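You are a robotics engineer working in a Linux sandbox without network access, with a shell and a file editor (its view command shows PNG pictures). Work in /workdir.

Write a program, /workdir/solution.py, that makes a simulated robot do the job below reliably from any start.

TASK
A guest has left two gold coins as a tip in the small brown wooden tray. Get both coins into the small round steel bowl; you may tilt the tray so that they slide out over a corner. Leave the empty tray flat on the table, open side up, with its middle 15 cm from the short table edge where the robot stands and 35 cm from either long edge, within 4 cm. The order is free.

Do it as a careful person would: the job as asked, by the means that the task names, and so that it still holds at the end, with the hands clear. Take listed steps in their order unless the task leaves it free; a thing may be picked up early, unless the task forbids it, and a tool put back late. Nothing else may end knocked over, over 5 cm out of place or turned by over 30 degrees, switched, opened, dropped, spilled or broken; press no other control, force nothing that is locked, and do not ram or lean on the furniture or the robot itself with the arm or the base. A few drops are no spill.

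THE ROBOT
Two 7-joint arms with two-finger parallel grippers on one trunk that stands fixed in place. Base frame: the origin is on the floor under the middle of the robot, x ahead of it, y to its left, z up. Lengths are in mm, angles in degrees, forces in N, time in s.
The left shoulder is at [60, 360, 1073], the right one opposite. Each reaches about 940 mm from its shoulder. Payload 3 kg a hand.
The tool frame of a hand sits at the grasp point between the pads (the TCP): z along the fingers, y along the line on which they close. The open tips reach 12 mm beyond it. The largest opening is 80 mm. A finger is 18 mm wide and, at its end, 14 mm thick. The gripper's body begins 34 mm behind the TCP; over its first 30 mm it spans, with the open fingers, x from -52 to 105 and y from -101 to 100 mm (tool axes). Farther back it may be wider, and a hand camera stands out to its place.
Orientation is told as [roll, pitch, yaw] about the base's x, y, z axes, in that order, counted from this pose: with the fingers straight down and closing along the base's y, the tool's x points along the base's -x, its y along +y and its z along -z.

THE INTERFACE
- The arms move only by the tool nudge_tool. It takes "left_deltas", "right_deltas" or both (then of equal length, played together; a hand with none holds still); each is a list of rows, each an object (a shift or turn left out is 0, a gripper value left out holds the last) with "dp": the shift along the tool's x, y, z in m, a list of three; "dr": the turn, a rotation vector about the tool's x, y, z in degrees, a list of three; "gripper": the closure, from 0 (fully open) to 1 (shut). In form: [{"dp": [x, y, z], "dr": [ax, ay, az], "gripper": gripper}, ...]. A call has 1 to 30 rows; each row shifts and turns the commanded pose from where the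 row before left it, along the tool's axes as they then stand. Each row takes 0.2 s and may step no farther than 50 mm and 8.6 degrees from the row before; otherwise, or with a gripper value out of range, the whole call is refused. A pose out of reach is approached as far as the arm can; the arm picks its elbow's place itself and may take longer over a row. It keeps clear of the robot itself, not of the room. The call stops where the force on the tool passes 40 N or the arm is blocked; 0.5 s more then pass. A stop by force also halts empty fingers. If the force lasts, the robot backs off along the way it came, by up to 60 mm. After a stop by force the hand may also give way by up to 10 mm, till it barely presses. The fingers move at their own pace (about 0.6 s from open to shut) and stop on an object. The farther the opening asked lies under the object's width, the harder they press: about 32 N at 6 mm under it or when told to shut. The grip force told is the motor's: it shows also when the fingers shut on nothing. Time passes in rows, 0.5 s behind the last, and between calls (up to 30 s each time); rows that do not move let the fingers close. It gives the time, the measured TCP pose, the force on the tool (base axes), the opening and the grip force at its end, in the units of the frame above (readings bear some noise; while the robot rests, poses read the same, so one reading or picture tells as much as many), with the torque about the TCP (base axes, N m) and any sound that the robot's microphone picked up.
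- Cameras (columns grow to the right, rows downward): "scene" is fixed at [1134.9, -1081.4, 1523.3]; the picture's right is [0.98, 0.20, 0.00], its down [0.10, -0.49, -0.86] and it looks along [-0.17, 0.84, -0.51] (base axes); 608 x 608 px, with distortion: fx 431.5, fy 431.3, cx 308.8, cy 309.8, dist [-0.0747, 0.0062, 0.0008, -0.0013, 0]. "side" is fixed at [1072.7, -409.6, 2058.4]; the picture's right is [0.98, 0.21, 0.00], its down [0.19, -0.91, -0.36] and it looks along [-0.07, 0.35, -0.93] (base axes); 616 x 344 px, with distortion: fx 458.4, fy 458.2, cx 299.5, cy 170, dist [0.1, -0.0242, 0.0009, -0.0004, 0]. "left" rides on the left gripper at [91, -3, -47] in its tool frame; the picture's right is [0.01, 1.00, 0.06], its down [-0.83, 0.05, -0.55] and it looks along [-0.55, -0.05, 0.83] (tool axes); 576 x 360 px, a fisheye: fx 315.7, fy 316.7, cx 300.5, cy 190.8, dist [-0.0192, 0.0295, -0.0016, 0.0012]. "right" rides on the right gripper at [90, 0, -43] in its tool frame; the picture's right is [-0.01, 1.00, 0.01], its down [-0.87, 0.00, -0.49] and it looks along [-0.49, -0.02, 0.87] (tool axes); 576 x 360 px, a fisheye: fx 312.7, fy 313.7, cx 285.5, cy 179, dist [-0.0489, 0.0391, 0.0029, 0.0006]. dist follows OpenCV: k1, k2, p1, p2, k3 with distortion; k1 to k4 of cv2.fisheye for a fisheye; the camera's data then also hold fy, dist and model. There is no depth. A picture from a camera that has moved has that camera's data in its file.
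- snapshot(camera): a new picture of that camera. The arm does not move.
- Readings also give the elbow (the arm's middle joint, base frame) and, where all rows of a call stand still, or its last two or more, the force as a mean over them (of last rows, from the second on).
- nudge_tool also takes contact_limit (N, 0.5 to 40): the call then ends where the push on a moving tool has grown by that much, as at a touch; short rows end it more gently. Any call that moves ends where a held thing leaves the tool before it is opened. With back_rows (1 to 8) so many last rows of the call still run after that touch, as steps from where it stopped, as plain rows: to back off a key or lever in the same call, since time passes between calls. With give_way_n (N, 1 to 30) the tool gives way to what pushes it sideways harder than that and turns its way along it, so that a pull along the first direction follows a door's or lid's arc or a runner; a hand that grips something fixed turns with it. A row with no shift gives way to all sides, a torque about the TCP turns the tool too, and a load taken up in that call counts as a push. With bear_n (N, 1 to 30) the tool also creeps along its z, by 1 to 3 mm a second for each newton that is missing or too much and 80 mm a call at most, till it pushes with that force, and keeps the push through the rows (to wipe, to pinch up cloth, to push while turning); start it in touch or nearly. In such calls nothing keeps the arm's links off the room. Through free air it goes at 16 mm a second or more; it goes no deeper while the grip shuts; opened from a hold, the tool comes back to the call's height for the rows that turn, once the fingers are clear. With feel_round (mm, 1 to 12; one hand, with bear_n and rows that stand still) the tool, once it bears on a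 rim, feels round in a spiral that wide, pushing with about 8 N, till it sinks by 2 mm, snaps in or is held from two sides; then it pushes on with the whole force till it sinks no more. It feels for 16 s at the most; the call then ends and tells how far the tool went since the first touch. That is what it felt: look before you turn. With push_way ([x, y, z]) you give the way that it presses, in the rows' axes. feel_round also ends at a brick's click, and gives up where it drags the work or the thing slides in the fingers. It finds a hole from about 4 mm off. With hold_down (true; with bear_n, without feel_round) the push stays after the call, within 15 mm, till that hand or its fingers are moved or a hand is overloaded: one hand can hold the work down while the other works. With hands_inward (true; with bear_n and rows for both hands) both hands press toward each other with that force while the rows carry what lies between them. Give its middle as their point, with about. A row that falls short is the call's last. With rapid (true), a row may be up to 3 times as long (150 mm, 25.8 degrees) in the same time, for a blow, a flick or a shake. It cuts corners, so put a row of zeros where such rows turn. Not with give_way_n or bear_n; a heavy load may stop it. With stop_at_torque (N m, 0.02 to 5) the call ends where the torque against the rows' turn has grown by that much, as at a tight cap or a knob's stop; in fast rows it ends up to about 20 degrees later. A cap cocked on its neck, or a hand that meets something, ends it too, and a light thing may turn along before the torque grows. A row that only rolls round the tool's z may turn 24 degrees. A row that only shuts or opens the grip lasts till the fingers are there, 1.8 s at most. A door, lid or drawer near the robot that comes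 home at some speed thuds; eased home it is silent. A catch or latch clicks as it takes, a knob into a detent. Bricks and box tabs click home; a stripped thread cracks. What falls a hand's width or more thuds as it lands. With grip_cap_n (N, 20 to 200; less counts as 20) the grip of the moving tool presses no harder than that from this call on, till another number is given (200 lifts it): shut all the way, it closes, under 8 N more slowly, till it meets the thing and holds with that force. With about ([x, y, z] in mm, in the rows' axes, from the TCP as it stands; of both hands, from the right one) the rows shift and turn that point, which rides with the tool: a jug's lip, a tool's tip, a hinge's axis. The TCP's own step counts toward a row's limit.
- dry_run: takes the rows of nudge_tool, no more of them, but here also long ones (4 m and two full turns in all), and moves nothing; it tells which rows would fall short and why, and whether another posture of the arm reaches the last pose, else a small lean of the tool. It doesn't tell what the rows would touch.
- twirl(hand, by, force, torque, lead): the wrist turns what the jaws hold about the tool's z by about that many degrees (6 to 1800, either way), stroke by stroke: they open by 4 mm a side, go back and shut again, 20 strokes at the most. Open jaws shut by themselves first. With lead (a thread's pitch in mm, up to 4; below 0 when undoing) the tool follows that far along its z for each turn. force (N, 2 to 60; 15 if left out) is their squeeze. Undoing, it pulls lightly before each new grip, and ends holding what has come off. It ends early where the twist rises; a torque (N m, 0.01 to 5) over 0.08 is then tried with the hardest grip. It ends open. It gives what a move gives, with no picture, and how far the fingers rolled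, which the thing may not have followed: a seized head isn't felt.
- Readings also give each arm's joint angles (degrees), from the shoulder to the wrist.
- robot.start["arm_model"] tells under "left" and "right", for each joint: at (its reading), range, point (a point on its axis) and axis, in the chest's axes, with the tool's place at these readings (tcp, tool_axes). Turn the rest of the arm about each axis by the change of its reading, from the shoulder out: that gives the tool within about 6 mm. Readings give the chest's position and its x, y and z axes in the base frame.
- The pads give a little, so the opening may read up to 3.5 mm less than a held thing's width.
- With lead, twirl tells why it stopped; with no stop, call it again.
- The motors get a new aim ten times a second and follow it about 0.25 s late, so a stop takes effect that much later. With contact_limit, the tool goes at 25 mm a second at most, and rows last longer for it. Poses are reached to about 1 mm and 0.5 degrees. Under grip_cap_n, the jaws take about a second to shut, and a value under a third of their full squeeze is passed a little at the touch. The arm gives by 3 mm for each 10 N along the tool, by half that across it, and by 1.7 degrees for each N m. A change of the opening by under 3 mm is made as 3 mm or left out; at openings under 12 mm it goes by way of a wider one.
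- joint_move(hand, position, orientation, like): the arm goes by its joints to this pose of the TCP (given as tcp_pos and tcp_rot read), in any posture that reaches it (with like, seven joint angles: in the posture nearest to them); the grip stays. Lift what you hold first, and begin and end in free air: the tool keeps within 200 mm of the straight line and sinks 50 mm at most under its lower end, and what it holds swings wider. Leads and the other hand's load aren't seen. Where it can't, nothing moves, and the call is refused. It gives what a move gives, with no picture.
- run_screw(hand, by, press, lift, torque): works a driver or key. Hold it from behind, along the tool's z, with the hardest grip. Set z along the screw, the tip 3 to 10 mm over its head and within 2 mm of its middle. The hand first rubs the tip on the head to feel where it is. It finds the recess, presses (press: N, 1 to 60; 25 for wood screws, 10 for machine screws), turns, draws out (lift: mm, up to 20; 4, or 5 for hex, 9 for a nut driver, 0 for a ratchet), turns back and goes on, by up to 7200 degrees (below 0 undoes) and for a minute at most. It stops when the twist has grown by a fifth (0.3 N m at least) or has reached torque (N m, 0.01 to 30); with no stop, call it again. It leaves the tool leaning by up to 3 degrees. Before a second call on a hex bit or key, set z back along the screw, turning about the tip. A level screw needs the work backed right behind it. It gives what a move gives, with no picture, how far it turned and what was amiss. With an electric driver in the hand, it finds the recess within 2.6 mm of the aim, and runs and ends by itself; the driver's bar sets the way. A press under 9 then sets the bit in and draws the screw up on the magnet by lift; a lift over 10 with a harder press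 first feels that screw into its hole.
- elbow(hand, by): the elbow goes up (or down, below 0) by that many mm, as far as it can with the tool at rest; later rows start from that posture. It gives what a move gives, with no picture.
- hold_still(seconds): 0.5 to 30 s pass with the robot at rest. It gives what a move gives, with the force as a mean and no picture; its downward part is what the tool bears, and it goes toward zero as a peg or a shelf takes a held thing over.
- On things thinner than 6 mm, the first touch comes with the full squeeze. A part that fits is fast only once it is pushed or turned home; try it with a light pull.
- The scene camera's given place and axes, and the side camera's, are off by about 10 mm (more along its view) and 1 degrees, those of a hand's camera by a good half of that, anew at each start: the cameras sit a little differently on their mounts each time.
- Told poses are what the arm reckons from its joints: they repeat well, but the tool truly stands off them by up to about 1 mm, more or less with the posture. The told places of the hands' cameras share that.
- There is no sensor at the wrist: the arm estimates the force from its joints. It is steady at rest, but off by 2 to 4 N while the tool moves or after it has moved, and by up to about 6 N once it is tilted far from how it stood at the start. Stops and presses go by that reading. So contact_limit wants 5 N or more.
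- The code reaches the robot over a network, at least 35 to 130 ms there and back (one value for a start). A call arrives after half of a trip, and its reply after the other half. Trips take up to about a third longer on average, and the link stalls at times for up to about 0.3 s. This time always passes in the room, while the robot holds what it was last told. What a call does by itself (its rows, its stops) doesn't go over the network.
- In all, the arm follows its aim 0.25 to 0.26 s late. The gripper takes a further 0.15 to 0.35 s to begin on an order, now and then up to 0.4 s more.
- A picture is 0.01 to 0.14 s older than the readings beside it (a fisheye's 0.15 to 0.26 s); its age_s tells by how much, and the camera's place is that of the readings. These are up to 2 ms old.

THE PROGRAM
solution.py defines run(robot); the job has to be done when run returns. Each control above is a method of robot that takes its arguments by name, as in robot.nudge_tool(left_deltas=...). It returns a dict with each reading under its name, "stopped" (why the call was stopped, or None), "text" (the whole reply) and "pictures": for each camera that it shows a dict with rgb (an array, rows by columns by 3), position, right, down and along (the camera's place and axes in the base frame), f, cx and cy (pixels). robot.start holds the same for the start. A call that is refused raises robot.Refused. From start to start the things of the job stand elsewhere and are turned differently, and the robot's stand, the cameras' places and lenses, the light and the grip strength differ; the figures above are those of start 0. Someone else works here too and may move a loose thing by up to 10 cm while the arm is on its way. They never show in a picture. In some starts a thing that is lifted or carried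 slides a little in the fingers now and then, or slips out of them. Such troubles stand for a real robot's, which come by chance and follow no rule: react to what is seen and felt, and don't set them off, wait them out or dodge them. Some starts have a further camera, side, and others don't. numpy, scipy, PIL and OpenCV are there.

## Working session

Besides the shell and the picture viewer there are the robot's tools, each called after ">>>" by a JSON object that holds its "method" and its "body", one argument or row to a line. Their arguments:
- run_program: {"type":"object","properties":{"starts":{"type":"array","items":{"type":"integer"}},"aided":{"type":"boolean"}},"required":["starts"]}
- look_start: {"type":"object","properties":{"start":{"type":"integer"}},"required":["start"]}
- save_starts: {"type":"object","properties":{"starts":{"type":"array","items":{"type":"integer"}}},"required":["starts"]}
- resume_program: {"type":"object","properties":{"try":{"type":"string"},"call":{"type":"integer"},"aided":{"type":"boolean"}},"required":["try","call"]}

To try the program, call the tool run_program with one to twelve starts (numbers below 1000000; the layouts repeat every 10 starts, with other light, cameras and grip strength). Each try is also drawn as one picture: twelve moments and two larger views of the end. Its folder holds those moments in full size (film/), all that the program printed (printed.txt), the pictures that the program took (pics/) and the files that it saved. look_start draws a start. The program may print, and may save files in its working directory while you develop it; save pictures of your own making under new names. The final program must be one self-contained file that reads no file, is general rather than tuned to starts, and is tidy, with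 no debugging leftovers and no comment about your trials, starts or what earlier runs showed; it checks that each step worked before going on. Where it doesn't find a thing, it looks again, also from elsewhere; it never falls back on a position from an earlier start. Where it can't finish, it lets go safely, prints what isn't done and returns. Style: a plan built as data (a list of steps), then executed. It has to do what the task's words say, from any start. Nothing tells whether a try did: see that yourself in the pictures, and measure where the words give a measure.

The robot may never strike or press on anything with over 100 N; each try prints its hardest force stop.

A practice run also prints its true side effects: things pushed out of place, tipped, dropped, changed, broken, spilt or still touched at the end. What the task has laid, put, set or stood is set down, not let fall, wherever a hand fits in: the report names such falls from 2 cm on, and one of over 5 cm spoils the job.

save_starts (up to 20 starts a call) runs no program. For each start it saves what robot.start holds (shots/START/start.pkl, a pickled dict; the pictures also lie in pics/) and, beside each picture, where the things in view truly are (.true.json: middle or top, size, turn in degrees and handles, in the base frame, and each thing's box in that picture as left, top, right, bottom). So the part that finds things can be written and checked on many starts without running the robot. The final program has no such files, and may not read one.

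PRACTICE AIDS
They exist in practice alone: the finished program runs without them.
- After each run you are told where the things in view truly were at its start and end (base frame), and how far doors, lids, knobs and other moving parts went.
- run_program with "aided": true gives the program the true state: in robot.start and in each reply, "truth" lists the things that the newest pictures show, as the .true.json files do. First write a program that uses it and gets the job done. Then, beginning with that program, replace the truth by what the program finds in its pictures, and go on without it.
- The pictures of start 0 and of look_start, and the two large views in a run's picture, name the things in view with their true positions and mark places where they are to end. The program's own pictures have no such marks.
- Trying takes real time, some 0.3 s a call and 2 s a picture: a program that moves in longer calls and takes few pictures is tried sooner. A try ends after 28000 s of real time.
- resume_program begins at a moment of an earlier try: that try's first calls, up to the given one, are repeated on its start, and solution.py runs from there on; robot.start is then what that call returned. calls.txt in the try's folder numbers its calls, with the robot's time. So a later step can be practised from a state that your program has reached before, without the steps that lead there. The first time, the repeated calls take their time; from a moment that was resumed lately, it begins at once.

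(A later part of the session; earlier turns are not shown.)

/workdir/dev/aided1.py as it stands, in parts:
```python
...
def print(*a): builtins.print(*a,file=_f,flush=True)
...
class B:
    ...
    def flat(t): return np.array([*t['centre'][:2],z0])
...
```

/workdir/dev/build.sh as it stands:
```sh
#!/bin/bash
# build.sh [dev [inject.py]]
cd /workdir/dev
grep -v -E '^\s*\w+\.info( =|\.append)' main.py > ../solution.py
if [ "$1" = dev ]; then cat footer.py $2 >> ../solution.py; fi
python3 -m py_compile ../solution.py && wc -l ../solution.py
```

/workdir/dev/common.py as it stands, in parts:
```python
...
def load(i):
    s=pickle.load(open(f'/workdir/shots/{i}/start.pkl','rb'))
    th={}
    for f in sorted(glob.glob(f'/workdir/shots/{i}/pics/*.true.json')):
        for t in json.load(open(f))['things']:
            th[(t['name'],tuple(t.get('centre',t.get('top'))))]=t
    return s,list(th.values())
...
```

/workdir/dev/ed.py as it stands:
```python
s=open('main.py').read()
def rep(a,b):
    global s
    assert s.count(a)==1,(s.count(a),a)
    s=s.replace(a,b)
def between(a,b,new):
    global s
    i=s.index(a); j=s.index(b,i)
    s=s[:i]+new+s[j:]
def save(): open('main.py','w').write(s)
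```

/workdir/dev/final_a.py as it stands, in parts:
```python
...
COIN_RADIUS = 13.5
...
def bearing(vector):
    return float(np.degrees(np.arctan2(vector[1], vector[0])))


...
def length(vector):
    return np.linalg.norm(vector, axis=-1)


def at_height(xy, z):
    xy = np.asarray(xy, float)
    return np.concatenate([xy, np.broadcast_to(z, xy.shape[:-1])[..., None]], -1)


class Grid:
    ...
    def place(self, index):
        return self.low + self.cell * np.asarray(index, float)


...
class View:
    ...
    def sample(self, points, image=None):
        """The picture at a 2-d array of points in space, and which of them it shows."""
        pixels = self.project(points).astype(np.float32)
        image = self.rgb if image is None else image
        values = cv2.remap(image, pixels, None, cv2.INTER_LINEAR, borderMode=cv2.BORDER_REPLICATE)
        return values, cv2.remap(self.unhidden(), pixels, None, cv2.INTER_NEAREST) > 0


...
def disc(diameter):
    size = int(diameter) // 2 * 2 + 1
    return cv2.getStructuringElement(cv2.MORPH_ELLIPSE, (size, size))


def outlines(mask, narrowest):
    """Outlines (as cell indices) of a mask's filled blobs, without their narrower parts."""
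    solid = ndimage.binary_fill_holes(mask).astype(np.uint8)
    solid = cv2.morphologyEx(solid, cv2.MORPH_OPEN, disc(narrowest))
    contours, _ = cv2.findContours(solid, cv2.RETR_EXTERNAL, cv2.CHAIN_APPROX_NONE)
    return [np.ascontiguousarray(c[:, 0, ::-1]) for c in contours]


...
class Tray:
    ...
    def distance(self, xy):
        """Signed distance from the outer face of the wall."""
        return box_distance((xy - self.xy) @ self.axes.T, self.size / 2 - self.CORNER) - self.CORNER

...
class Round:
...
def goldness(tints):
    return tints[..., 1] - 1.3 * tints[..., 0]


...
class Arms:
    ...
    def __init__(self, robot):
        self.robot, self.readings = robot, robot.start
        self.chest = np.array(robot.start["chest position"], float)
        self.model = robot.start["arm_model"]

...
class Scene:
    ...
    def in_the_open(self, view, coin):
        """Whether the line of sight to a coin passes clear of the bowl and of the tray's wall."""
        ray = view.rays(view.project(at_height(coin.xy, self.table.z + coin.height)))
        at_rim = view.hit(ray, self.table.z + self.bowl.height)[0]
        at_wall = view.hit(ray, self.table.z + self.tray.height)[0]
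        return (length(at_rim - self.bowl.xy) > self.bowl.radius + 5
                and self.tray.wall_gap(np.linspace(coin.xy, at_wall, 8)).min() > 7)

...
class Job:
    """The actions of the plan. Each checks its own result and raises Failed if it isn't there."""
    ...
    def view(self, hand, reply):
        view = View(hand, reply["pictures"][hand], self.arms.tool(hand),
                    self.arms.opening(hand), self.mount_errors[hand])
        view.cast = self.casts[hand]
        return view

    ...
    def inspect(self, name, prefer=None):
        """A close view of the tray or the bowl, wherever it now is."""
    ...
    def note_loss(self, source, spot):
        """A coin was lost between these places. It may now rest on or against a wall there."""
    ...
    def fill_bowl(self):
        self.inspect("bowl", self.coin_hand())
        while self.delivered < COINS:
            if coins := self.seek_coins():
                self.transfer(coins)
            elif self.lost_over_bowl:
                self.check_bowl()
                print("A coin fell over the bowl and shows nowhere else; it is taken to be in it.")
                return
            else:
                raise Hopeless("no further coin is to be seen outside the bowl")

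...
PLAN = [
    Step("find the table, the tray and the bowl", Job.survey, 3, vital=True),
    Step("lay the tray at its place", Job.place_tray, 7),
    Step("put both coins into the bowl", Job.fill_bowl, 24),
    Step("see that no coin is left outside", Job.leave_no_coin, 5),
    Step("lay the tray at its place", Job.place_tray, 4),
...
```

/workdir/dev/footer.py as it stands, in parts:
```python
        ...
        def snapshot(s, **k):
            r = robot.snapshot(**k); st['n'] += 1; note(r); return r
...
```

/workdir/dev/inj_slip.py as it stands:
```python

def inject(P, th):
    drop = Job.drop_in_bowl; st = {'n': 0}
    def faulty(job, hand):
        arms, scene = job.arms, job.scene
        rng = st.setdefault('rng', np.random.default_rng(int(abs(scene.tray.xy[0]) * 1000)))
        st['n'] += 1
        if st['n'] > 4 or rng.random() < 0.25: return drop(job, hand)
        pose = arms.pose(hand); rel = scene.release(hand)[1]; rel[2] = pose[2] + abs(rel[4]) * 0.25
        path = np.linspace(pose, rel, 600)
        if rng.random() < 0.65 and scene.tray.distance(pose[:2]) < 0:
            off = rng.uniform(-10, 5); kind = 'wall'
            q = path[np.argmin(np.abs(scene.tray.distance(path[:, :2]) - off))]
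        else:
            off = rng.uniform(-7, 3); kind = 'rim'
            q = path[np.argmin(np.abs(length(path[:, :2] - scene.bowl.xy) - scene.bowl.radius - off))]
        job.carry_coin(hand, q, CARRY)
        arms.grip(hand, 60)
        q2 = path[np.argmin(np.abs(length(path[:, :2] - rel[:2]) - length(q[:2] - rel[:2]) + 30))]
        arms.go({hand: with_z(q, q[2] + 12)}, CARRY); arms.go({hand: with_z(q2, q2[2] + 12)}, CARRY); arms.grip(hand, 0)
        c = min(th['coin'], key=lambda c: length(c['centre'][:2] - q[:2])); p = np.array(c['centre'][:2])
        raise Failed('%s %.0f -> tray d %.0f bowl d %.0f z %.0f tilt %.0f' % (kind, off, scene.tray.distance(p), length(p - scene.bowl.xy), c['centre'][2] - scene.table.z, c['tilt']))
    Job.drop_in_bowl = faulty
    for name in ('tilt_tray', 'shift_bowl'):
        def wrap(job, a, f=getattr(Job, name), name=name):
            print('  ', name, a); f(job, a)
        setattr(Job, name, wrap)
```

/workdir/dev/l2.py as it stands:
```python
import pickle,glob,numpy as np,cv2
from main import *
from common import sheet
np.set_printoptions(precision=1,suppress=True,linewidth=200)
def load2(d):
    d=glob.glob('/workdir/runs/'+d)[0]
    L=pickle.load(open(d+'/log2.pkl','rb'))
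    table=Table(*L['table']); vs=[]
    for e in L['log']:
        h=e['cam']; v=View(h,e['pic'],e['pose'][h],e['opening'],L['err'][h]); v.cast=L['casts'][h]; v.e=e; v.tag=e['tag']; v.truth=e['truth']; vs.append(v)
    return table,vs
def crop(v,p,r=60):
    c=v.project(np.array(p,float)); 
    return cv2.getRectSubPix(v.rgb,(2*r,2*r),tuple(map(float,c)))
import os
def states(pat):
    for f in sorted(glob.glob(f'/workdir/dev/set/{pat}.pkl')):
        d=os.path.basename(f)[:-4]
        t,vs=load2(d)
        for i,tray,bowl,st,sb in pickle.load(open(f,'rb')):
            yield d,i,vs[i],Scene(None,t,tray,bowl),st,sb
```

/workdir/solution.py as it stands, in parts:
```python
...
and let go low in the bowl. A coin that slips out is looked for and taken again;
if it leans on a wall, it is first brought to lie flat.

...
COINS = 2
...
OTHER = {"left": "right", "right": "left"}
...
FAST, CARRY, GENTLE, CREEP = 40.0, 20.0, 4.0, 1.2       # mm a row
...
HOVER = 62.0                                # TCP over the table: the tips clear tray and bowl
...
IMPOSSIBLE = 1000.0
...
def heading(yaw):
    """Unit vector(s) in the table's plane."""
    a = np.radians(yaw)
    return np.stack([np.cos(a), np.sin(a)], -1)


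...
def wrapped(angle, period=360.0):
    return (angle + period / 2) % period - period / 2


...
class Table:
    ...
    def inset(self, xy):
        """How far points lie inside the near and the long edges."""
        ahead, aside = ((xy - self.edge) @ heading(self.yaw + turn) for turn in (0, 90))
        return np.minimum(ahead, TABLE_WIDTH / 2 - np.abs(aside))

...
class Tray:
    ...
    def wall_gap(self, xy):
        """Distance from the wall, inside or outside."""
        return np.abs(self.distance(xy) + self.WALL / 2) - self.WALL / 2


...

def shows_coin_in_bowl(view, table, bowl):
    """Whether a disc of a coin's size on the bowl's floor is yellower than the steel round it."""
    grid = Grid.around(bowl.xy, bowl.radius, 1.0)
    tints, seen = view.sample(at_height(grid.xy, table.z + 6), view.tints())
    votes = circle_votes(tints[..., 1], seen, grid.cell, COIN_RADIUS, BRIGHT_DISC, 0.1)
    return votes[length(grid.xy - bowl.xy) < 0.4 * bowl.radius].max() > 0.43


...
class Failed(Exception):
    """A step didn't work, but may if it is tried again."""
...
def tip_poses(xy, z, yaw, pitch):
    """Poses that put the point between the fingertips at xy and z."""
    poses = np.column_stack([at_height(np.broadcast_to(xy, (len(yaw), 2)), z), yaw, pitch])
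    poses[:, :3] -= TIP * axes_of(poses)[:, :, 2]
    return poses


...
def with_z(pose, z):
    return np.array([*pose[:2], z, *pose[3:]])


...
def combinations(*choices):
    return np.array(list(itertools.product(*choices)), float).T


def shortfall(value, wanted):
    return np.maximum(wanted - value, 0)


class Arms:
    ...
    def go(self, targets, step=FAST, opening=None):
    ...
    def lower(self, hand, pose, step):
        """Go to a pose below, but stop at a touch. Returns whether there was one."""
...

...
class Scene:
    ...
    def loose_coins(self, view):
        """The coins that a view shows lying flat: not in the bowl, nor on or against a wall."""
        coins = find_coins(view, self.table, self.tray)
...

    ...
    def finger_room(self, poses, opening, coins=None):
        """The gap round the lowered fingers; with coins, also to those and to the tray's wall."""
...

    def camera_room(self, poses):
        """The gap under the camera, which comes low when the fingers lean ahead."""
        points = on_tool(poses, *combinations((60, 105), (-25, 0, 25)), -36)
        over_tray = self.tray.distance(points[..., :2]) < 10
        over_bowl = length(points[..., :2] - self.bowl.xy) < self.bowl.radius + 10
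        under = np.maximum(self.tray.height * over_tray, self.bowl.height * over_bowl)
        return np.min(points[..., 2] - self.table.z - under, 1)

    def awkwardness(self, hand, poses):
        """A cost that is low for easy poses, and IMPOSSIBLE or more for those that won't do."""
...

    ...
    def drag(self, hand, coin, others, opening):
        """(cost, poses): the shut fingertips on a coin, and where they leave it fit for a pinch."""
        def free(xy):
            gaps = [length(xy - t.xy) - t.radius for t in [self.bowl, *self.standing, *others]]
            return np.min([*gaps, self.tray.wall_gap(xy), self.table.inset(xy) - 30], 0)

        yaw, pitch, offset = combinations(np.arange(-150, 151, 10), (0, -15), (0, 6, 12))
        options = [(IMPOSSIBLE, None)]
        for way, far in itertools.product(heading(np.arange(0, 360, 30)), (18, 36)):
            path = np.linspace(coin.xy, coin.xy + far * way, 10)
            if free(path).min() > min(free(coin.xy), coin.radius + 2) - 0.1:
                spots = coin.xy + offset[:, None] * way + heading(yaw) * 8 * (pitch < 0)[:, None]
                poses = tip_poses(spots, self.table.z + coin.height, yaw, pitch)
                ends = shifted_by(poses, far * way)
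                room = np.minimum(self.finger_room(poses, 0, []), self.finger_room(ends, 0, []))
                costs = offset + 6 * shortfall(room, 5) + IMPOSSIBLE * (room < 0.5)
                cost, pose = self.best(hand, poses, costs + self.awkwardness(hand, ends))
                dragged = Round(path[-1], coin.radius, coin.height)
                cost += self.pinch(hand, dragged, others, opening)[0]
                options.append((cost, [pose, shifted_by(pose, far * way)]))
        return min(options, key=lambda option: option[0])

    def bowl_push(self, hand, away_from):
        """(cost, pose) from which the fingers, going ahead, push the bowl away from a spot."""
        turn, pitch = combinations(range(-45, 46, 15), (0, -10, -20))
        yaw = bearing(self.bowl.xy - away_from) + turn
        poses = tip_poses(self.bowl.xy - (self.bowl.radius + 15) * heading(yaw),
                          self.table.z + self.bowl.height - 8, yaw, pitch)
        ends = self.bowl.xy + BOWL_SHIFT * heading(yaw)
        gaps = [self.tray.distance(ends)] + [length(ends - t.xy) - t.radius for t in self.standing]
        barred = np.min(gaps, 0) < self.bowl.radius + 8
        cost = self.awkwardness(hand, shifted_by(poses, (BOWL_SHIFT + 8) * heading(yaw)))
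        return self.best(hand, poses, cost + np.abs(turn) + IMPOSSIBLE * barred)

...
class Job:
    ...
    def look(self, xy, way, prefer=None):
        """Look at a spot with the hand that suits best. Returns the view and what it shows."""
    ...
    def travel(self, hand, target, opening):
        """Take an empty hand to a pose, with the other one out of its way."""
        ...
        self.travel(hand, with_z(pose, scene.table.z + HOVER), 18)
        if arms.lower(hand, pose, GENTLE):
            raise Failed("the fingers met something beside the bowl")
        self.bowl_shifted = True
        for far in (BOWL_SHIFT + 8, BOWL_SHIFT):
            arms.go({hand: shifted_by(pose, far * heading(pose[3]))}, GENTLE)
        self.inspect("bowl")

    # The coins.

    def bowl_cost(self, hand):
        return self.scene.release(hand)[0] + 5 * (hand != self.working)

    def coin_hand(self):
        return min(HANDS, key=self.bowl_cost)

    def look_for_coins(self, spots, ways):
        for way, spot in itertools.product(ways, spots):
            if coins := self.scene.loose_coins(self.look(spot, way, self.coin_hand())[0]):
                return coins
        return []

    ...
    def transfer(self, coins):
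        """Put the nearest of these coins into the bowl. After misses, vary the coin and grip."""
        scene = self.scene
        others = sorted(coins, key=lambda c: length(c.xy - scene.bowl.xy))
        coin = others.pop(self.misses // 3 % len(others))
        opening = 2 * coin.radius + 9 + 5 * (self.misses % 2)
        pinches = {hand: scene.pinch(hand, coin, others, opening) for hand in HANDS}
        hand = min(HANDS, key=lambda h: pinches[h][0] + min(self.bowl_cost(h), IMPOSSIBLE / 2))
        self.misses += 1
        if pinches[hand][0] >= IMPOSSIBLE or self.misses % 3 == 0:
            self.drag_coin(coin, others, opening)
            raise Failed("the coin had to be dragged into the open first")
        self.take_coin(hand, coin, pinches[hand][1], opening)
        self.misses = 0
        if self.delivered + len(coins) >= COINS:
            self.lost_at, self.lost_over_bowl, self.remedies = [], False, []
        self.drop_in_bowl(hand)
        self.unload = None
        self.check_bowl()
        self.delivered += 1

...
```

View /workdir/dev/m.png

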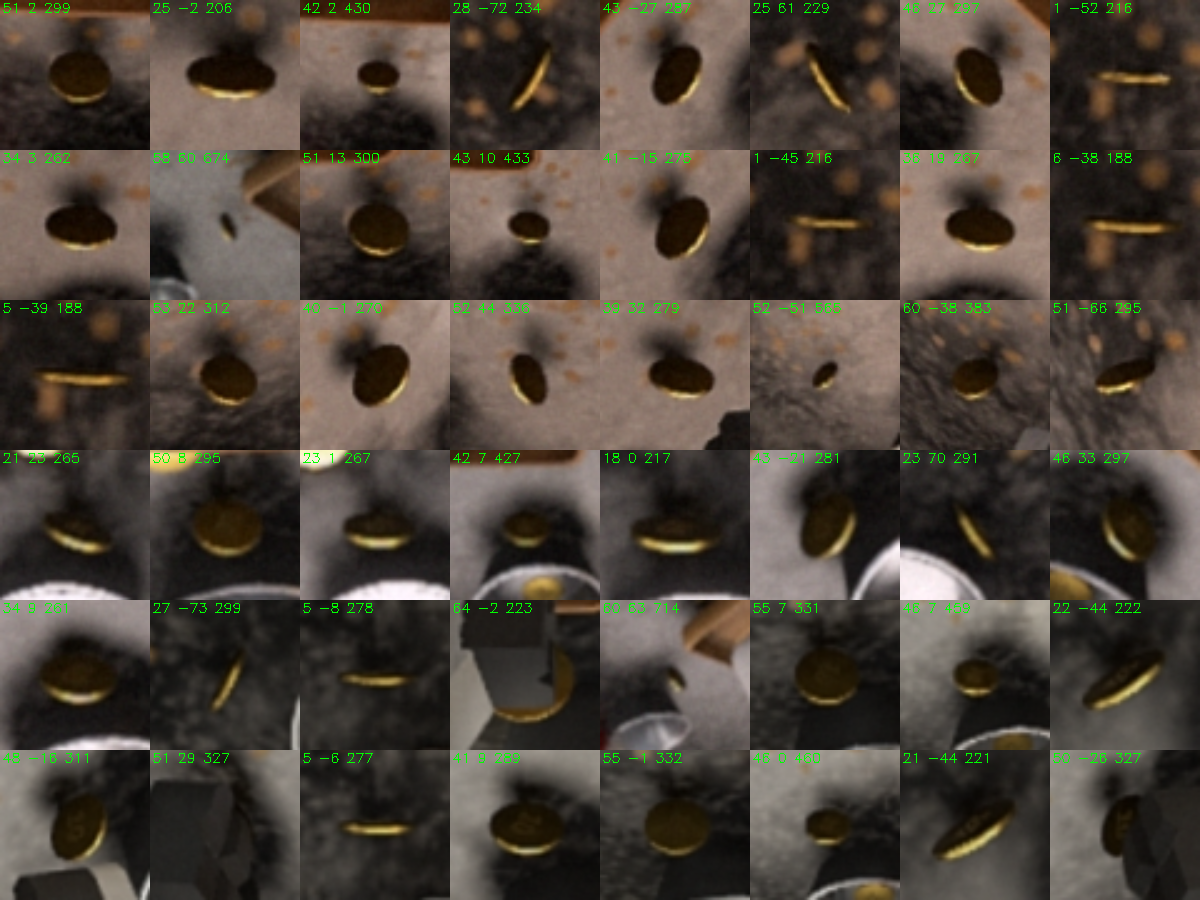

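```bash
cd /workdir/dev && cat mkset.py && timeout 550 python3 mkset.py >/dev/null 2>&1; ls set | wc -l; nproc
```

```text
# collect distinct look views with their scene state
from l2 import *
import sys,os
from multiprocessing import Pool
def one(d):
    d=os.path.basename(d)
    f=f'/workdir/dev/set/{d}.pkl'
    if os.path.exists(f): return
    try: t,vs=load2(d)
    except Exception as e: print(d,e); return
    sc=Scene(None,t,None,measure_bowl(vs[:10],t)); out=[]; keys=set()
    for i,v in enumerate(vs[:90]):
        if 'look' in v.tag or i<10:
            tr=find_tray(v,t); b=find_bowl(v,t,sc.bowl)
            sc.tray=tr or sc.tray; sc.bowl=b or sc.bowl
        else: tr=b=None
        if i>=10 and ('look' in v.tag or 'take_coin' in v.tag):
            out.append((i,sc.tray,sc.bowl,bool(tr),bool(b)))
    pickle.dump(out,open(f,'wb'))
os.makedirs('set',exist_ok=True)
cv2.setNumThreads(1)
with Pool(4) as p: p.map(one,sorted(glob.glob('/workdir/runs/0*'+'/log2.pkl')) and [os.path.dirname(x) for x in sorted(glob.glob('/workdir/runs/0*/log2.pkl'))],1)
60
2
```

```bash
cd /workdir/dev && cat > t_up.py <<'EOF'
from l2 import *
from PIL import Image
import collections
def streaks(view, table):
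    grid = table.grid(1.0)
    tints, seen = view.sample(at_height(grid.xy, table.z + 2 * COIN_RADIUS - 3), view.tints())
    ridge = cv2.morphologyEx(tints[..., 2], cv2.MORPH_TOPHAT, disc(7))
    for outline in outlines(seen & (goldness(tints) > 0.15) & (ridge > 0.4), 1):
        middle, sides, yaw = cv2.minAreaRect(outline)
        if 15 < max(sides) < 30 and min(sides) < 6:
            yield grid.place(middle), yaw + 90 * (sides[0] > sides[1]), sides
T={'013_start48':(np.array([672,76.]),156),'010_start45':(np.array([677,127.]),66)}
ims=[]; cnt=collections.Counter()
for d,i,v,sc,st,sb in states('0*'):
    if 'look' not in v.tag: continue
    cnt['views']+=1
    hit=False
    for xy,yaw,sides in streaks(v,sc.table):
        if not sc.in_the_open(v,Round(xy,0,24)) or min(length(xy-sc.bowl.xy),length(xy-sc.tray.xy))>150: continue
        if d in T and length(xy-T[d][0])<8: hit=True; print('TP',d,i,xy-T[d][0],round(yaw),np.array(sides)); continue
        cnt['fp']+=1; print('FP',d,i,xy,np.array(sides),'tray d %.0f'%sc.tray.distance(xy))
        ims.append(cv2.resize(crop(v,[*xy,sc.table.z+24],30).astype(np.uint8),(120,120)))
    if d in T and v.e['n']>T[d][1] and not hit:
        dd=T[d][0]-v.place[:2]; print('miss',d,i,'slant %.0f'%np.degrees(np.arctan2(length(dd),v.place[2]-775)))
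print(cnt)
while len(ims)%10: ims.append(np.zeros_like(ims[0]))
if ims: Image.fromarray(np.vstack([np.hstack(ims[i:i+10]) for i in range(0,min(len(ims),60),10)])).save('m.png')
EOF
timeout 570 python3 t_up.py > up.txt; grep -c TP up.txt; grep TP up.txt | head -12; grep miss up.txt | awk '{print $5}' | sort -n | tr '\n' ' '; grep FP up.txt | head -40; tail -1 up.txt
```

```text
46
TP 010_start45 23 [1.4 0.1] 180 [22.  5.]
TP 010_start45 24 [ 0.9 -3.1] 160 [16.1  5.5]
TP 010_start45 25 [1.4 0.6] 180 [19.  5.]
TP 010_start45 27 [ 0.4 -0.9] 180 [22.  5.]
TP 010_start45 28 [-0.3 -4.5] 155 [17.5  5.2]
TP 010_start45 29 [2.4 0.6] 180 [19.  5.]
TP 010_start45 30 [ 0.8 -3.9] 159 [16.5  5. ]
TP 010_start45 31 [1.6 0.2] 4 [ 4.8 18.2]
TP 010_start45 33 [2.4 0.1] 180 [20.  5.]
TP 010_start45 34 [-0.7  5.2] 22 [ 5. 18.]
TP 010_start45 35 [ 0.9 -2.4] 180 [23.  4.]
TP 010_start45 36 [ 0.2 -4.9] 164 [22.1  6. ]
23 23 23 26 26 26 27 27 27 27 36 36 36 38 38 43 43 43 43 43 44 44 44 46 48 48 48 48 50 51 51 51 52 53 53 53 53 53 53 53 53 53 54 54 54 54 57 57 57 58 58 58 Counter({'views': 1705})
```

View /workdir/dev/m.png

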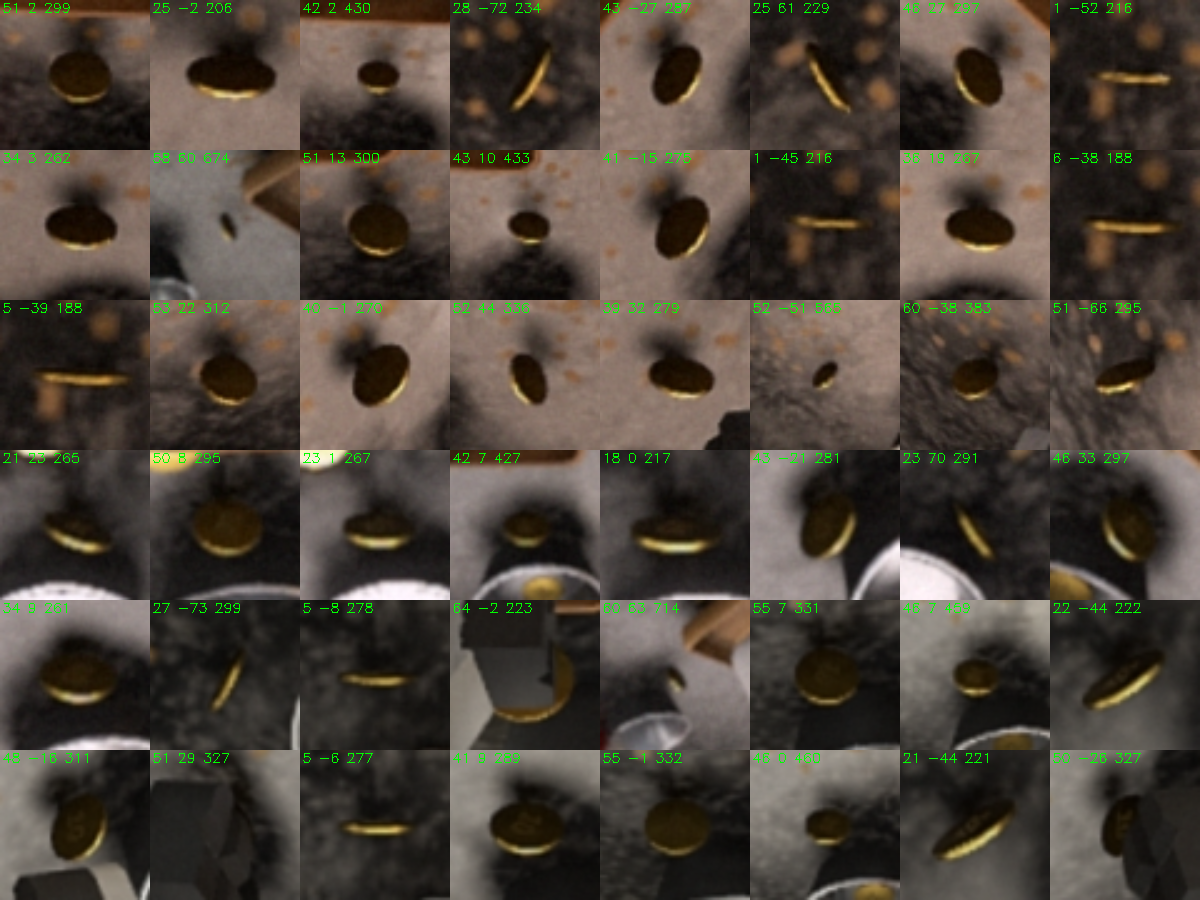

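```bash
cd /workdir/dev && cat > e7.py <<'EOF'
from ed import *
rep('''def shows_coin_in_bowl(''', '''def find_upright_coins(view, table):
    """Coins on their edge, whose tops show as thin golden streaks, and the way each one faces."""
    grid, height = table.grid(1.0), 2 * COIN_RADIUS - 3
    tints, seen = view.sample(at_height(grid.xy, table.z + height), view.tints())
    ridge = cv2.morphologyEx(tints[..., 2], cv2.MORPH_TOPHAT, disc(7))
    streaks = seen & (table.inset(grid.xy) > 0) & (goldness(tints) > 0.15) & (ridge > 0.4)
    for outline in outlines(streaks, 1):
        middle, sides, yaw = cv2.minAreaRect(outline)
        if 15 < max(sides) < 30 and min(sides) < 6:
            yield Round(grid.place(middle), COIN_RADIUS, height), yaw + 90 * (sides[0] > sides[1])


def shows_coin_in_bowl(''')
rep('''        def free(xy):
            gaps = [length(xy - t.xy) - t.radius for t in [self.bowl, *self.standing, *others]]
            return np.min([*gaps, self.tray.wall_gap(xy), self.table.inset(xy) - 30], 0)

        yaw, pitch, offset = combinations(np.arange(-150, 151, 10), (0, -15), (0, 6, 12))
''', '''        yaw, pitch, offset = combinations(np.arange(-150, 151, 10), (0, -15), (0, 6, 12))
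        needed = min(self.coin_room(coin.xy, others), coin.radius + 2) - 0.1
''')
rep("            if free(path).min() > min(free(coin.xy), coin.radius + 2) - 0.1:\n",
    "            if self.coin_room(path, others).min() > needed:\n")
rep('''    def camera_room(self, poses):
''', '''    def coin_room(self, xy, others=()):
        """How far these spots are from walls, other things and the margin of the table."""
        gaps = [length(xy - t.xy) - t.radius for t in [self.bowl, *self.standing, *others]]
        return np.min([*gaps, self.tray.wall_gap(xy), self.table.inset(xy) - 30], 0)

    def camera_room(self, poses):
''')
rep('''    def bowl_push(self, hand, away_from):
''', '''    def topple(self, hand, coin, facing):
        """(cost, poses) between which the shut fingers push an upright coin over."""
        turn, flip = combinations((0, 180), (-180, 0, 180))
        ways, yaw = heading(facing + turn), wrapped(facing, 180) + flip
        stages = [tip_poses(coin.xy + far * ways, self.table.z + coin.height - 6, yaw, 0 * yaw)
                  for far in (-18, 0)]
        cost = 2 * shortfall(self.coin_room(coin.xy + 20 * ways), 30)
        for poses in stages:
            cost += self.awkwardness(hand, poses)
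            cost += IMPOSSIBLE * (self.finger_room(poses, 0, []) < 1)
        return cost.min(), [poses[cost.argmin()] for poses in stages]

    def bowl_push(self, hand, away_from):
''')
rep('''    # The coins.
''', '''    def topple_coin(self, view):
        """Push a coin over that this view shows on its edge. Returns whether there was one."""
        arms, scene = self.arms, self.scene
        upright = find_upright_coins(view, scene.table)
        for (coin, facing), hand in itertools.product(upright, (view.hand, OTHER[view.hand])):
            cost, (pose, end) = scene.topple(hand, coin, facing)
            if cost < IMPOSSIBLE and scene.in_the_open(view, coin):
                self.travel(hand, with_z(pose, scene.table.z + HOVER), 0)
                if arms.lower(hand, pose, GENTLE):
                    raise Failed("the fingers met something beside the coin")
                arms.go({hand: end}, GENTLE)
                return True
        return False

    # The coins.
''')
rep('''            if coins := self.scene.loose_coins(self.look(spot, way, self.coin_hand())[0]):
                return coins
''', '''            view, _ = self.look(spot, way, self.coin_hand())
            if self.topple_coin(view):
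                view, _ = self.look(spot, way, self.coin_hand())
            if coins := self.scene.loose_coins(view):
                return coins
''')
rep('''        if self.delivered + len(coins) >= COINS:
            self.lost_at, self.lost_over_bowl, self.remedies = [], False, []
''', '''        if self.delivered + len(coins) >= COINS:
            self.lost_at, self.remedies = [], []
        if not self.lost_at or scene.tray.distance(coin.xy) > 0:
            self.lost_over_bowl = False         # the lost coin has turned up
''')
rep("if it leans on a wall, it is first brought to lie flat.", "if it leans on a wall or stands on its edge, it is first brought to lie flat.")
save()
EOF
python3 e7.py && sed -i 's/ or min(length(xy-sc.bowl.xy),length(xy-sc.tray.xy))>150/ or sc.table.inset(xy)<0/' t_up.py && timeout 570 python3 t_up.py > up.txt; grep FP up.txt | head -20; tail -1 up.txt; ./build.sh; awk 'length>100 {print FNR": "$0}' ../solution.py; ./build.sh dev inj_slip.py
```

```text
Counter({'views': 1705})
1466 ../solution.py
1536 ../solution.py
```

>>> {"method": "run_program", "body": {
  "starts": [45,48,65,68,71,73],
  "aided": true
}}

```text
start 45: the program ran to its end; ended at 347 s after 227 calls; force stops 0; side effects: katori was pushed out of place; picture: runs/014_start45/film.png
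truly, at the start (base frame, mm): coin middle [676.0, -76.0, 755.0], turned 5.0 degrees; small steel bowl middle [719.0, 72.0, 769.0], turned -12.0 degrees; coin middle [725.0, -72.0, 755.0], turned 5.0 degrees; bill tray middle [701.0, -74.0, 761.0], turned 5.0 degrees; nozzle cap middle [813.0, 174.0, 937.0], turned 10.0 degrees; ketchup bottle middle [813.0, 174.0, 830.0], turned 10.0 degrees; jar cap middle [895.0, 196.0, 824.0], turned 89.0 degrees; chilli flakes jar middle [895.0, 196.0, 781.0], turned 89.0 degrees; jar cap middle [896.0, 34.0, 824.0], turned 154.0 degrees
truly, at the end (base frame, mm): coin middle [723.0, 1.0, 755.0], turned -164.0 degrees; small steel bowl middle [721.0, 0.0, 769.0], turned -12.0 degrees; coin middle [721.0, 1.0, 757.0], turned 31.0 degrees; bill tray middle [566.0, 104.0, 761.0], turned 6.0 degrees; first aisle table top [1012.0, 145.0, 750.0], turned 5.0 degrees; nozzle cap middle [813.0, 174.0, 937.0], turned 10.0 degrees
put both coins into the bowl: wall -5 -> tray d -1 bowl d 90 z 14 tilt 81
put both coins into the bowl: rim -3 -> tray d 41 bowl d 49 z 1 tilt 180
put both coins into the bowl: rim 2 -> tray d 47 bowl d 44 z 1 tilt 0
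put both coins into the bowl: the bowl doesn't show where it was
   shift_bowl [651.8  40.5]
   tilt_tray [ 0.1 -1. ]
Done: both coins are in the bowl, and the tray lies at its place.
goal [565.2 103.9] z 750.3 cpu 36 pics 74

start 48: the program ran to its end; ended at 699 s after 457 calls; force stops 0; side effects: none; picture: runs/014_start48/film.png
truly, at the start (base frame, mm): coin middle [695.0, -124.0, 756.0], turned 1.0 degrees; small steel bowl middle [771.0, 88.0, 769.0], turned 125.0 degrees; coin middle [749.0, -123.0, 756.0], turned 1.0 degrees; bill tray middle [722.0, -123.0, 762.0], turned 1.0 degrees; first aisle table top [1049.0, 71.0, 750.0], turned 1.0 degrees; nozzle cap middle [886.0, 22.0, 937.0], turned -13.0 degrees; ketchup bottle middle [886.0, 22.0, 830.0], turned -13.0 degrees
truly, at the end (base frame, mm): coin middle [787.0, 93.0, 757.0], turned 32.0 degrees; small steel bowl middle [790.0, 92.0, 769.0], turned 133.0 degrees; coin middle [781.0, 87.0, 755.0], turned -38.0 degrees; bill tray middle [600.0, 64.0, 762.0], turned 1.0 degrees; first aisle table top [1049.0, 71.0, 750.0], turned 1.0 degrees
put both coins into the bowl: wall 4 -> tray d 46 bowl d 53 z 2 tilt 180
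put both coins into the bowl: rim -6 -> tray d 92 bowl d 8 z 6 tilt 0
put both coins into the bowl: wall -1 -> tray d -2 bowl d 101 z 26 tilt 0
   tilt_tray [ 1. -0.]
put both coins into the bowl: the coin had to be dragged into the open first
   tilt_tray [0. 1.]
   shift_bowl [577.4  67.2]
   tilt_tray [ 1. -0.]
put both coins into the bowl: stopped in row 6 (left hand): the held thing left the tool; the commanded pose is now the measured one
   shift_bowl [715.4  73. ]
   tilt_tray [1. 0.]
   tilt_tray [-0.  1.]
   tilt_tray [1. 0.]
A coin fell over the bowl and shows nowhere else; it is taken to be in it.
Done: both coins are in the bowl, and the tray lies at its place.
goal [598.6  63.8] z 749.1 cpu 100 pics 169

start 65: the program ran to its end; ended at 469 s after 319 calls; force stops 0; side effects: none; picture: runs/014_start65/film.png
truly, at the start (base frame, mm): coin middle [676.0, -76.0, 755.0], turned 5.0 degrees; small steel bowl middle [719.0, 72.0, 769.0], turned -12.0 degrees; coin middle [725.0, -72.0, 755.0], turned 5.0 degrees; bill tray middle [701.0, -74.0, 761.0], turned 5.0 degrees; first aisle table top [1012.0, 145.0, 750.0], turned 5.0 degrees; nozzle cap middle [813.0, 174.0, 937.0], turned 10.0 degrees; ketchup bottle middle [813.0, 174.0, 830.0], turned 10.0 degrees; jar cap middle [896.0, 196.0, 824.0], turned 89.0 degrees; chilli flakes jar middle [896.0, 196.0, 781.0], turned 89.0 degrees
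truly, at the end (base frame, mm): coin middle [781.0, 86.0, 757.0], turned -180.0 degrees; small steel bowl middle [791.0, 85.0, 769.0], turned -11.0 degrees; coin middle [791.0, 85.0, 755.0], turned -41.0 degrees; bill tray middle [566.0, 103.0, 761.0], turned 4.0 degrees; first aisle table top [1012.0, 145.0, 750.0], turned 5.0 degrees; nozzle cap middle [813.0, 174.0, 937.0], turned 10.0 degrees
put both coins into the bowl: wall 1 -> tray d 39 bowl d 69 z 1 tilt 180
put both coins into the bowl: wall -9 -> tray d -27 bowl d 167 z 5 tilt 180
put both coins into the bowl: the coin had to be dragged into the open first
put both coins into the bowl: rim -4 -> tray d 130 bowl d 10 z 7 tilt 180
   shift_bowl [583.4 107.6]
   tilt_tray [1.  0.1]
   tilt_tray [ 0.1 -1. ]
   tilt_tray [1.  0.1]
A coin fell over the bowl and shows nowhere else; it is taken to be in it.
Done: both coins are in the bowl, and the tray lies at its place.
goal [565.5 104.8] z 749.9 cpu 64 pics 117

start 68: the program ran to its end; ended at 618 s after 422 calls; force stops 0; side effects: none; picture: runs/014_start68/film.png
truly, at the start (base frame, mm): coin middle [695.0, -124.0, 756.0], turned 1.0 degrees; small steel bowl middle [771.0, 88.0, 769.0], turned 125.0 degrees; coin middle [749.0, -123.0, 756.0], turned 1.0 degrees; bill tray middle [722.0, -123.0, 762.0], turned 1.0 degrees; first aisle table top [1049.0, 71.0, 750.0], turned 1.0 degrees; nozzle cap middle [886.0, 22.0, 937.0], turned -13.0 degrees; ketchup bottle middle [886.0, 22.0, 830.0], turned -13.0 degrees; jar cap middle [975.0, 160.0, 824.0], turned 50.0 degrees
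truly, at the end (base frame, mm): coin middle [791.0, 92.0, 755.0], turned -26.0 degrees; small steel bowl middle [790.0, 92.0, 769.0], turned 133.0 degrees; coin middle [763.0, 86.0, 765.0], turned -17.0 degrees; bill tray middle [600.0, 64.0, 762.0], turned 0.0 degrees; first aisle table top [1049.0, 71.0, 750.0], turned 1.0 degrees
put both coins into the bowl: rim -2 -> tray d 64 bowl d 38 z 37 tilt 15
put both coins into the bowl: wall 4 -> tray d 47 bowl d 56 z 0 tilt 0
   tilt_tray [1. 0.]
   tilt_tray [-0.  1.]
   shift_bowl [573.6  65.2]
   tilt_tray [1. 0.]
   shift_bowl [627.   64.9]
   tilt_tray [1. 0.]
   tilt_tray [-0.  1.]
   tilt_tray [1. 0.]
put both coins into the bowl: no further coin is to be seen outside the bowl
Not done: put both coins into the bowl (no further coin is to be seen outside the bowl).
goal [599.1  64.4] z 751.0 cpu 93 pics 162

start 71: the program ran to its end; ended at 217 s after 152 calls; force stops 0; side effects: none; picture: runs/014_start71/film.png
truly, at the start (base frame, mm): coin middle [686.0, -220.0, 753.0], turned -5.0 degrees; small steel bowl middle [770.0, 4.0, 767.0], turned 13.0 degrees; coin middle [734.0, -224.0, 753.0], turned -5.0 degrees; bill tray middle [710.0, -222.0, 759.0], turned -5.0 degrees; first aisle table top [1054.0, -59.0, 748.0], turned -5.0 degrees; nozzle cap middle [870.0, -27.0, 935.0], turned -11.0 degrees; ketchup bottle middle [870.0, -27.0, 828.0], turned -11.0 degrees; jar cap middle [969.0, 28.0, 822.0], turned 79.0 degrees
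truly, at the end (base frame, mm): coin middle [767.0, 6.0, 753.0], turned -50.0 degrees; small steel bowl middle [769.0, 5.0, 767.0], turned 12.0 degrees; coin middle [767.0, 6.0, 755.0], turned -169.0 degrees; bill tray middle [608.0, -24.0, 759.0], turned -5.0 degrees; first aisle table top [1054.0, -59.0, 748.0], turned -5.0 degrees
put both coins into the bowl: wall 3 -> tray d 27 bowl d 74 z 1 tilt 180
put both coins into the bowl: rim -3 -> tray d 58 bowl d 39 z 44 tilt 177
put both coins into the bowl: rim -1 -> tray d 59 bowl d 38 z 44 tilt 177
put both coins into the bowl: rim 3 -> tray d 58 bowl d 39 z 44 tilt 177
put both coins into the bowl: the coin had to be dragged into the open first
Done: both coins are in the bowl, and the tray lies at its place.
goal [606.2 -23.8] z 747.9 cpu 24 pics 44

start 73: the program ran to its end; ended at 338 s after 220 calls; force stops 0; side effects: none; picture: runs/014_start73/film.png
truly, at the start (base frame, mm): coin middle [671.0, -124.0, 756.0], turned -2.0 degrees; small steel bowl middle [774.0, 136.0, 769.0], turned 163.0 degrees; coin middle [725.0, -126.0, 756.0], turned -2.0 degrees; bill tray middle [698.0, -125.0, 762.0], turned -2.0 degrees; first aisle table top [1034.0, 54.0, 751.0], turned -2.0 degrees; nozzle cap middle [850.0, 24.0, 938.0], turned -63.0 degrees; ketchup bottle middle [850.0, 24.0, 831.0], turned -63.0 degrees; jar cap middle [946.0, 151.0, 824.0], turned 46.0 degrees; chilli flakes jar middle [946.0, 151.0, 782.0], turned 46.0 degrees
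truly, at the end (base frame, mm): coin middle [870.0, 160.0, 756.0], turned 168.0 degrees; small steel bowl middle [870.0, 161.0, 769.0], turned 160.0 degrees; coin middle [870.0, 160.0, 758.0], turned -138.0 degrees; bill tray middle [589.0, 71.0, 762.0], turned -2.0 degrees; first aisle table top [1034.0, 54.0, 751.0], turned -2.0 degrees
put both coins into the bowl: rim -3 -> tray d 40 bowl d 81 z 2 tilt 180
put both coins into the bowl: rim -3 -> tray d 155 bowl d 44 z 14 tilt 108
put both coins into the bowl: wall 2 -> tray d 48 bowl d 155 z 2 tilt 180
put both coins into the bowl: rim -1 -> tray d 156 bowl d 43 z 14 tilt 110
   shift_bowl [709.2 103.4]
put both coins into the bowl: the coin had to be dragged into the open first
put both coins into the bowl: the bowl doesn't show where it was
Done: both coins are in the bowl, and the tray lies at its place.
goal [585.7  69. ] z 749.5 cpu 33 pics 62
```

```bash
cd /workdir/runs && for r in 014_start45 014_start65 014_start73 013_start31 013_start44 010_start45 010_start48; do echo == $r; grep -n -B1 "small steel" $r/trace.txt | grep -v "^--" | cut -c1-150; done
```

```text
== 014_start45
57-46 fill_bowl/transfer/faulty/go r 65.5 [655.3, 88.1, 816.4] [-1.0, 39.8] Fz 0.9 w 60.5 
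58:      > small steel bowl [697.0, 15.0, 769.0] -12.0 0
109-      > coin [656.0, 36.0, 793.0] -20.0 0
110:      > small steel bowl [703.0, 11.0, 769.0] -12.0 0
171-      > coin [723.0, 1.0, 755.0] -164.0 0
172:      > small steel bowl [721.0, 0.0, 769.0] -12.0 0
== 014_start65
55-46 fill_bowl/transfer/faulty/go r 64.6 [662.4, 88.7, 816.9] [-1.2, 37.4] Fz 0.7 w 59.7 
56:      > small steel bowl [773.0, 81.0, 769.0] -12.0 0
156-      > coin [791.0, 85.0, 755.0] -41.0 180
157:      > small steel bowl [791.0, 85.0, 769.0] -11.0 0
== 014_start73
52-45 fill_bowl/transfer/faulty/go l 68.3 [737.3, 119.0, 817.3] [0.2, -22.2] Fz -1.7 w 59.8 
53:      > small steel bowl [794.0, 142.0, 769.0] 163.0 0
54-46 fill_bowl/transfer/faulty/go l 69.4 [765.7, 131.6, 817.6] [0.3, -20.5] Fz -0.1 w 59.8 
55:      > small steel bowl [853.0, 160.0, 769.0] 162.0 0
148-      > coin [812.0, 157.0, 752.0] -91.0 180
149:      > small steel bowl [871.0, 155.0, 769.0] 163.0 0
211-      > coin [870.0, 158.0, 756.0] 168.0 180
212:      > small steel bowl [870.0, 159.0, 769.0] 161.0 0
== 013_start31
51-44 fill_bowl/transfer/faulty/go r 60.7 [699.2, -10.3, 816.1] [-3.2, 12.1] Fz -1.0 w 59.7 
52:      > small steel bowl [768.0, -57.0, 767.0] 12.0 0
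53-45 fill_bowl/transfer/faulty/grip r 62.5 [699.0, -10.3, 815.9] [-3.2, 12.1] Fz -1.1 w 0.0 
54:      > small steel bowl [766.0, -90.0, 767.0] 15.0 0
== 013_start44
66-      > coin [713.0, 26.0, 740.0] -113.0 180
67:      > small steel bowl [841.0, 149.0, 757.0] 68.0 0
== 010_start45
54-45 fill_bowl/transfer/faulty/go r 64.5 [674.8, 83.8, 816.0] [-1.7, 36.6] Fz 1.6 w 59.8 
55:      > small steel bowl [723.0, 96.0, 769.0] -12.0 0
56-46 fill_bowl/transfer/faulty/go r 65.7 [703.9, 75.8, 817.1] [-1.5, 35.6] Fz -0.4 w 59.8 
57:      > small steel bowl [729.0, 139.0, 769.0] -12.0 0
128-      > coin [753.0, 158.0, 755.0] 57.0 0
129:      > small steel bowl [741.0, 154.0, 769.0] -13.0 0
281-      > coin [773.0, 165.0, 755.0] 58.0 0
282:      > small steel bowl [759.0, 160.0, 769.0] -12.0 0
== 010_start48
66-      > coin [698.0, 75.0, 751.0] -160.0 180
67:      > small steel bowl [787.0, 7.0, 769.0] 130.0 0
240-      > coin [804.0, 20.0, 755.0] 53.0 0
241:      > small steel bowl [804.0, 4.0, 769.0] 130.0 0
313-      > coin [816.0, 7.0, 755.0] 54.0 0
314:      > small steel bowl [816.0, -8.0, 769.0] 131.0 0
```

```bash
cd /workdir/dev && cat > e8.py <<'EOF'
from ed import *
rep('''        self.inspect("bowl", self.coin_hand())
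        while self.delivered < COINS:
''', '''        view = self.inspect("bowl", self.coin_hand())
        first_may_be_in = self.lost_over_bowl and not self.delivered
        if first_may_be_in and shows_coin_in_bowl(view, self.scene.table, self.scene.bowl):
            self.delivered, self.lost_over_bowl = 1, False
        while self.delivered < COINS:
''')
save()
EOF
python3 e8.py; ./build.sh dev
```

```text
1512 ../solution.py
```

>>> {"method": "resume_program", "body": {
  "try": "010_start45",
  "call": 116,
  "aided": true
}}

```text
start 45: the program crashed; ended at 164 s after 0 calls; force stops 0; side effects: none; picture: runs/015_start45/film.png
truly, at the start (base frame, mm): coin middle [676.0, -76.0, 755.0], turned 5.0 degrees; small steel bowl middle [719.0, 72.0, 769.0], turned -12.0 degrees; coin middle [725.0, -72.0, 755.0], turned 5.0 degrees; bill tray middle [701.0, -74.0, 761.0], turned 5.0 degrees; nozzle cap middle [813.0, 174.0, 937.0], turned 10.0 degrees; ketchup bottle middle [813.0, 174.0, 830.0], turned 10.0 degrees; jar cap middle [895.0, 196.0, 824.0], turned 89.0 degrees; chilli flakes jar middle [895.0, 196.0, 781.0], turned 89.0 degrees; jar cap middle [896.0, 34.0, 824.0], turned 154.0 degrees
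truly, at the end (base frame, mm): coin middle [677.0, 127.0, 764.0], turned -88.0 degrees; small steel bowl middle [741.0, 154.0, 769.0], turned -13.0 degrees; coin middle [753.0, 158.0, 755.0], turned 57.0 degrees; bill tray middle [566.0, 104.0, 761.0], turned 5.0 degrees; nozzle cap middle [813.0, 174.0, 937.0], turned 10.0 degrees; ketchup bottle middle [813.0, 174.0, 830.0], turned 10.0 degrees; jar cap middle [895.0, 196.0, 824.0], turned 89.0 degrees; jar cap middle [896.0, 34.0, 824.0], turned 154.0 degrees; chilli flakes jar middle [895.0, 196.0, 781.0], turned 89.0 degrees; oregano jar middle [896.0, 34.0, 781.0], turned 154.0 degrees; fork middle [980.0, 160.0, 829.0], turned 144.0 degrees; spoon middle [1000.0, 117.0, 834.0], turned -95.0 degrees; cutlery holder middle [1002.0, 144.0, 808.0], turned 5.0 degrees; spoon middle [1027.0, 156.0, 834.0], turned 25.0 degrees
Traceback (most recent call last):
  File "solution.py", line 1507, in run
    try: _run(Proxy())
         ~~~~^^^^^^^^^
  File "solution.py", line 1459, in run
    job = Job(robot)
  File "solution.py", line 1019, in __init__
    self.latest = {hand: self.view(hand, robot.start) for hand in HANDS}
                         ~~~~~~~~~^^^^^^^^^^^^^^^^^^^
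  File "solution.py", line 1500, in view
    v = oview(s, hand, reply); st['job'] = s
  File "solution.py", line 1034, in view
    view = View(hand, reply["pictures"][hand], self.arms.tool(hand),
                      ~~~~~~~~~~~~~~~~~^^^^^^
KeyError: 'left'

During handling of the above exception, another exception occurred:

Traceback (most recent call last):
  File "solution.py", line 1509, in run
    j = st['job']; Job.view, Scene.update = oview, oupd
        ~~^^^^^^^
KeyError: 'job'
```

```bash
cd /workdir/dev && python3 - <<'EOF'
import pickle,glob,numpy as np
st=pickle.load(open('../shots/5/start.pkl','rb'))
m={h:{k:np.asarray(v).tolist() for k,v in st['arm_model'][h].items()} for h in ('left','right')}
open('inj_res.py','w').write('''
def inject(P, th):
    init = Job.__init__
    def patched(job, robot):
        s = dict(robot.snapshot(camera='left')); s['pictures'] = {**s['pictures'], **robot.snapshot(camera='right')['pictures']}
        s.setdefault('arm_model', %r)
        robot.start = s; init(job, robot)
    Job.__init__ = patched
    survey = Job.survey
    def surveyed(job):
        survey(job); sc = job.scene
        job.delivered = sum(length(np.array(c['centre'][:2]) - sc.bowl.xy) < 30 for c in th['coin'])
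        job.note_loss(sc.tray.xy, sc.bowl.xy + 38 * heading(bearing(sc.tray.xy - sc.bowl.xy)))
    PLAN[0].action = surveyed
''' % m)
EOF
./build.sh dev inj_res.py
```

```text
1526 ../solution.py
```

>>> {"method": "resume_program", "body": {
  "try": "010_start45",
  "call": 85,
  "aided": true
}}

```text
start 45: the program crashed; ended at 122 s after 2 calls; force stops 0; side effects: none; picture: runs/016_start45/film.png
truly, at the start (base frame, mm): coin middle [676.0, -76.0, 755.0], turned 5.0 degrees; small steel bowl middle [719.0, 72.0, 769.0], turned -12.0 degrees; coin middle [725.0, -72.0, 755.0], turned 5.0 degrees; bill tray middle [701.0, -74.0, 761.0], turned 5.0 degrees; nozzle cap middle [813.0, 174.0, 937.0], turned 10.0 degrees; ketchup bottle middle [813.0, 174.0, 830.0], turned 10.0 degrees; jar cap middle [895.0, 196.0, 824.0], turned 89.0 degrees; chilli flakes jar middle [895.0, 196.0, 781.0], turned 89.0 degrees; jar cap middle [896.0, 34.0, 824.0], turned 154.0 degrees
truly, at the end (base frame, mm): coin middle [677.0, 127.0, 764.0], turned -88.0 degrees; small steel bowl middle [729.0, 139.0, 769.0], turned -12.0 degrees; coin middle [741.0, 143.0, 755.0], turned 58.0 degrees; bill tray middle [566.0, 104.0, 761.0], turned 5.0 degrees; nozzle cap middle [813.0, 174.0, 937.0], turned 10.0 degrees; ketchup bottle middle [813.0, 174.0, 830.0], turned 10.0 degrees; jar cap middle [895.0, 196.0, 824.0], turned 89.0 degrees; jar cap middle [896.0, 34.0, 824.0], turned 154.0 degrees; chilli flakes jar middle [895.0, 196.0, 781.0], turned 89.0 degrees; oregano jar middle [896.0, 34.0, 781.0], turned 154.0 degrees; fork middle [980.0, 160.0, 829.0], turned 144.0 degrees; spoon middle [1000.0, 117.0, 834.0], turned -95.0 degrees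; cutlery holder middle [1002.0, 144.0, 808.0], turned 5.0 degrees; spoon middle [1027.0, 156.0, 834.0], turned 25.0 degrees
Traceback (most recent call last):
  File "solution.py", line 1507, in run
    try: _run(Proxy())
         ~~~~^^^^^^^^^
  File "solution.py", line 1459, in run
    job = Job(robot)
  File "solution.py", line 1519, in patched
    robot.start = s; init(job, robot)
                     ~~~~^^^^^^^^^^^^
  File "solution.py", line 1015, in __init__
    self.robot, self.arms, self.scene = robot, Arms(robot), None
                                               ~~~~^^^^^^^
  File "solution.py", line 697, in __init__
    self.chest = np.array(robot.start["chest position"], float)
                          ~~~~~~~~~~~^^^^^^^^^^^^^^^^^^
KeyError: 'chest position'

During handling of the above exception, another exception occurred:

Traceback (most recent call last):
  File "solution.py", line 1509, in run
    j = st['job']; Job.view, Scene.update = oview, oupd
        ~~^^^^^^^
KeyError: 'job'
```

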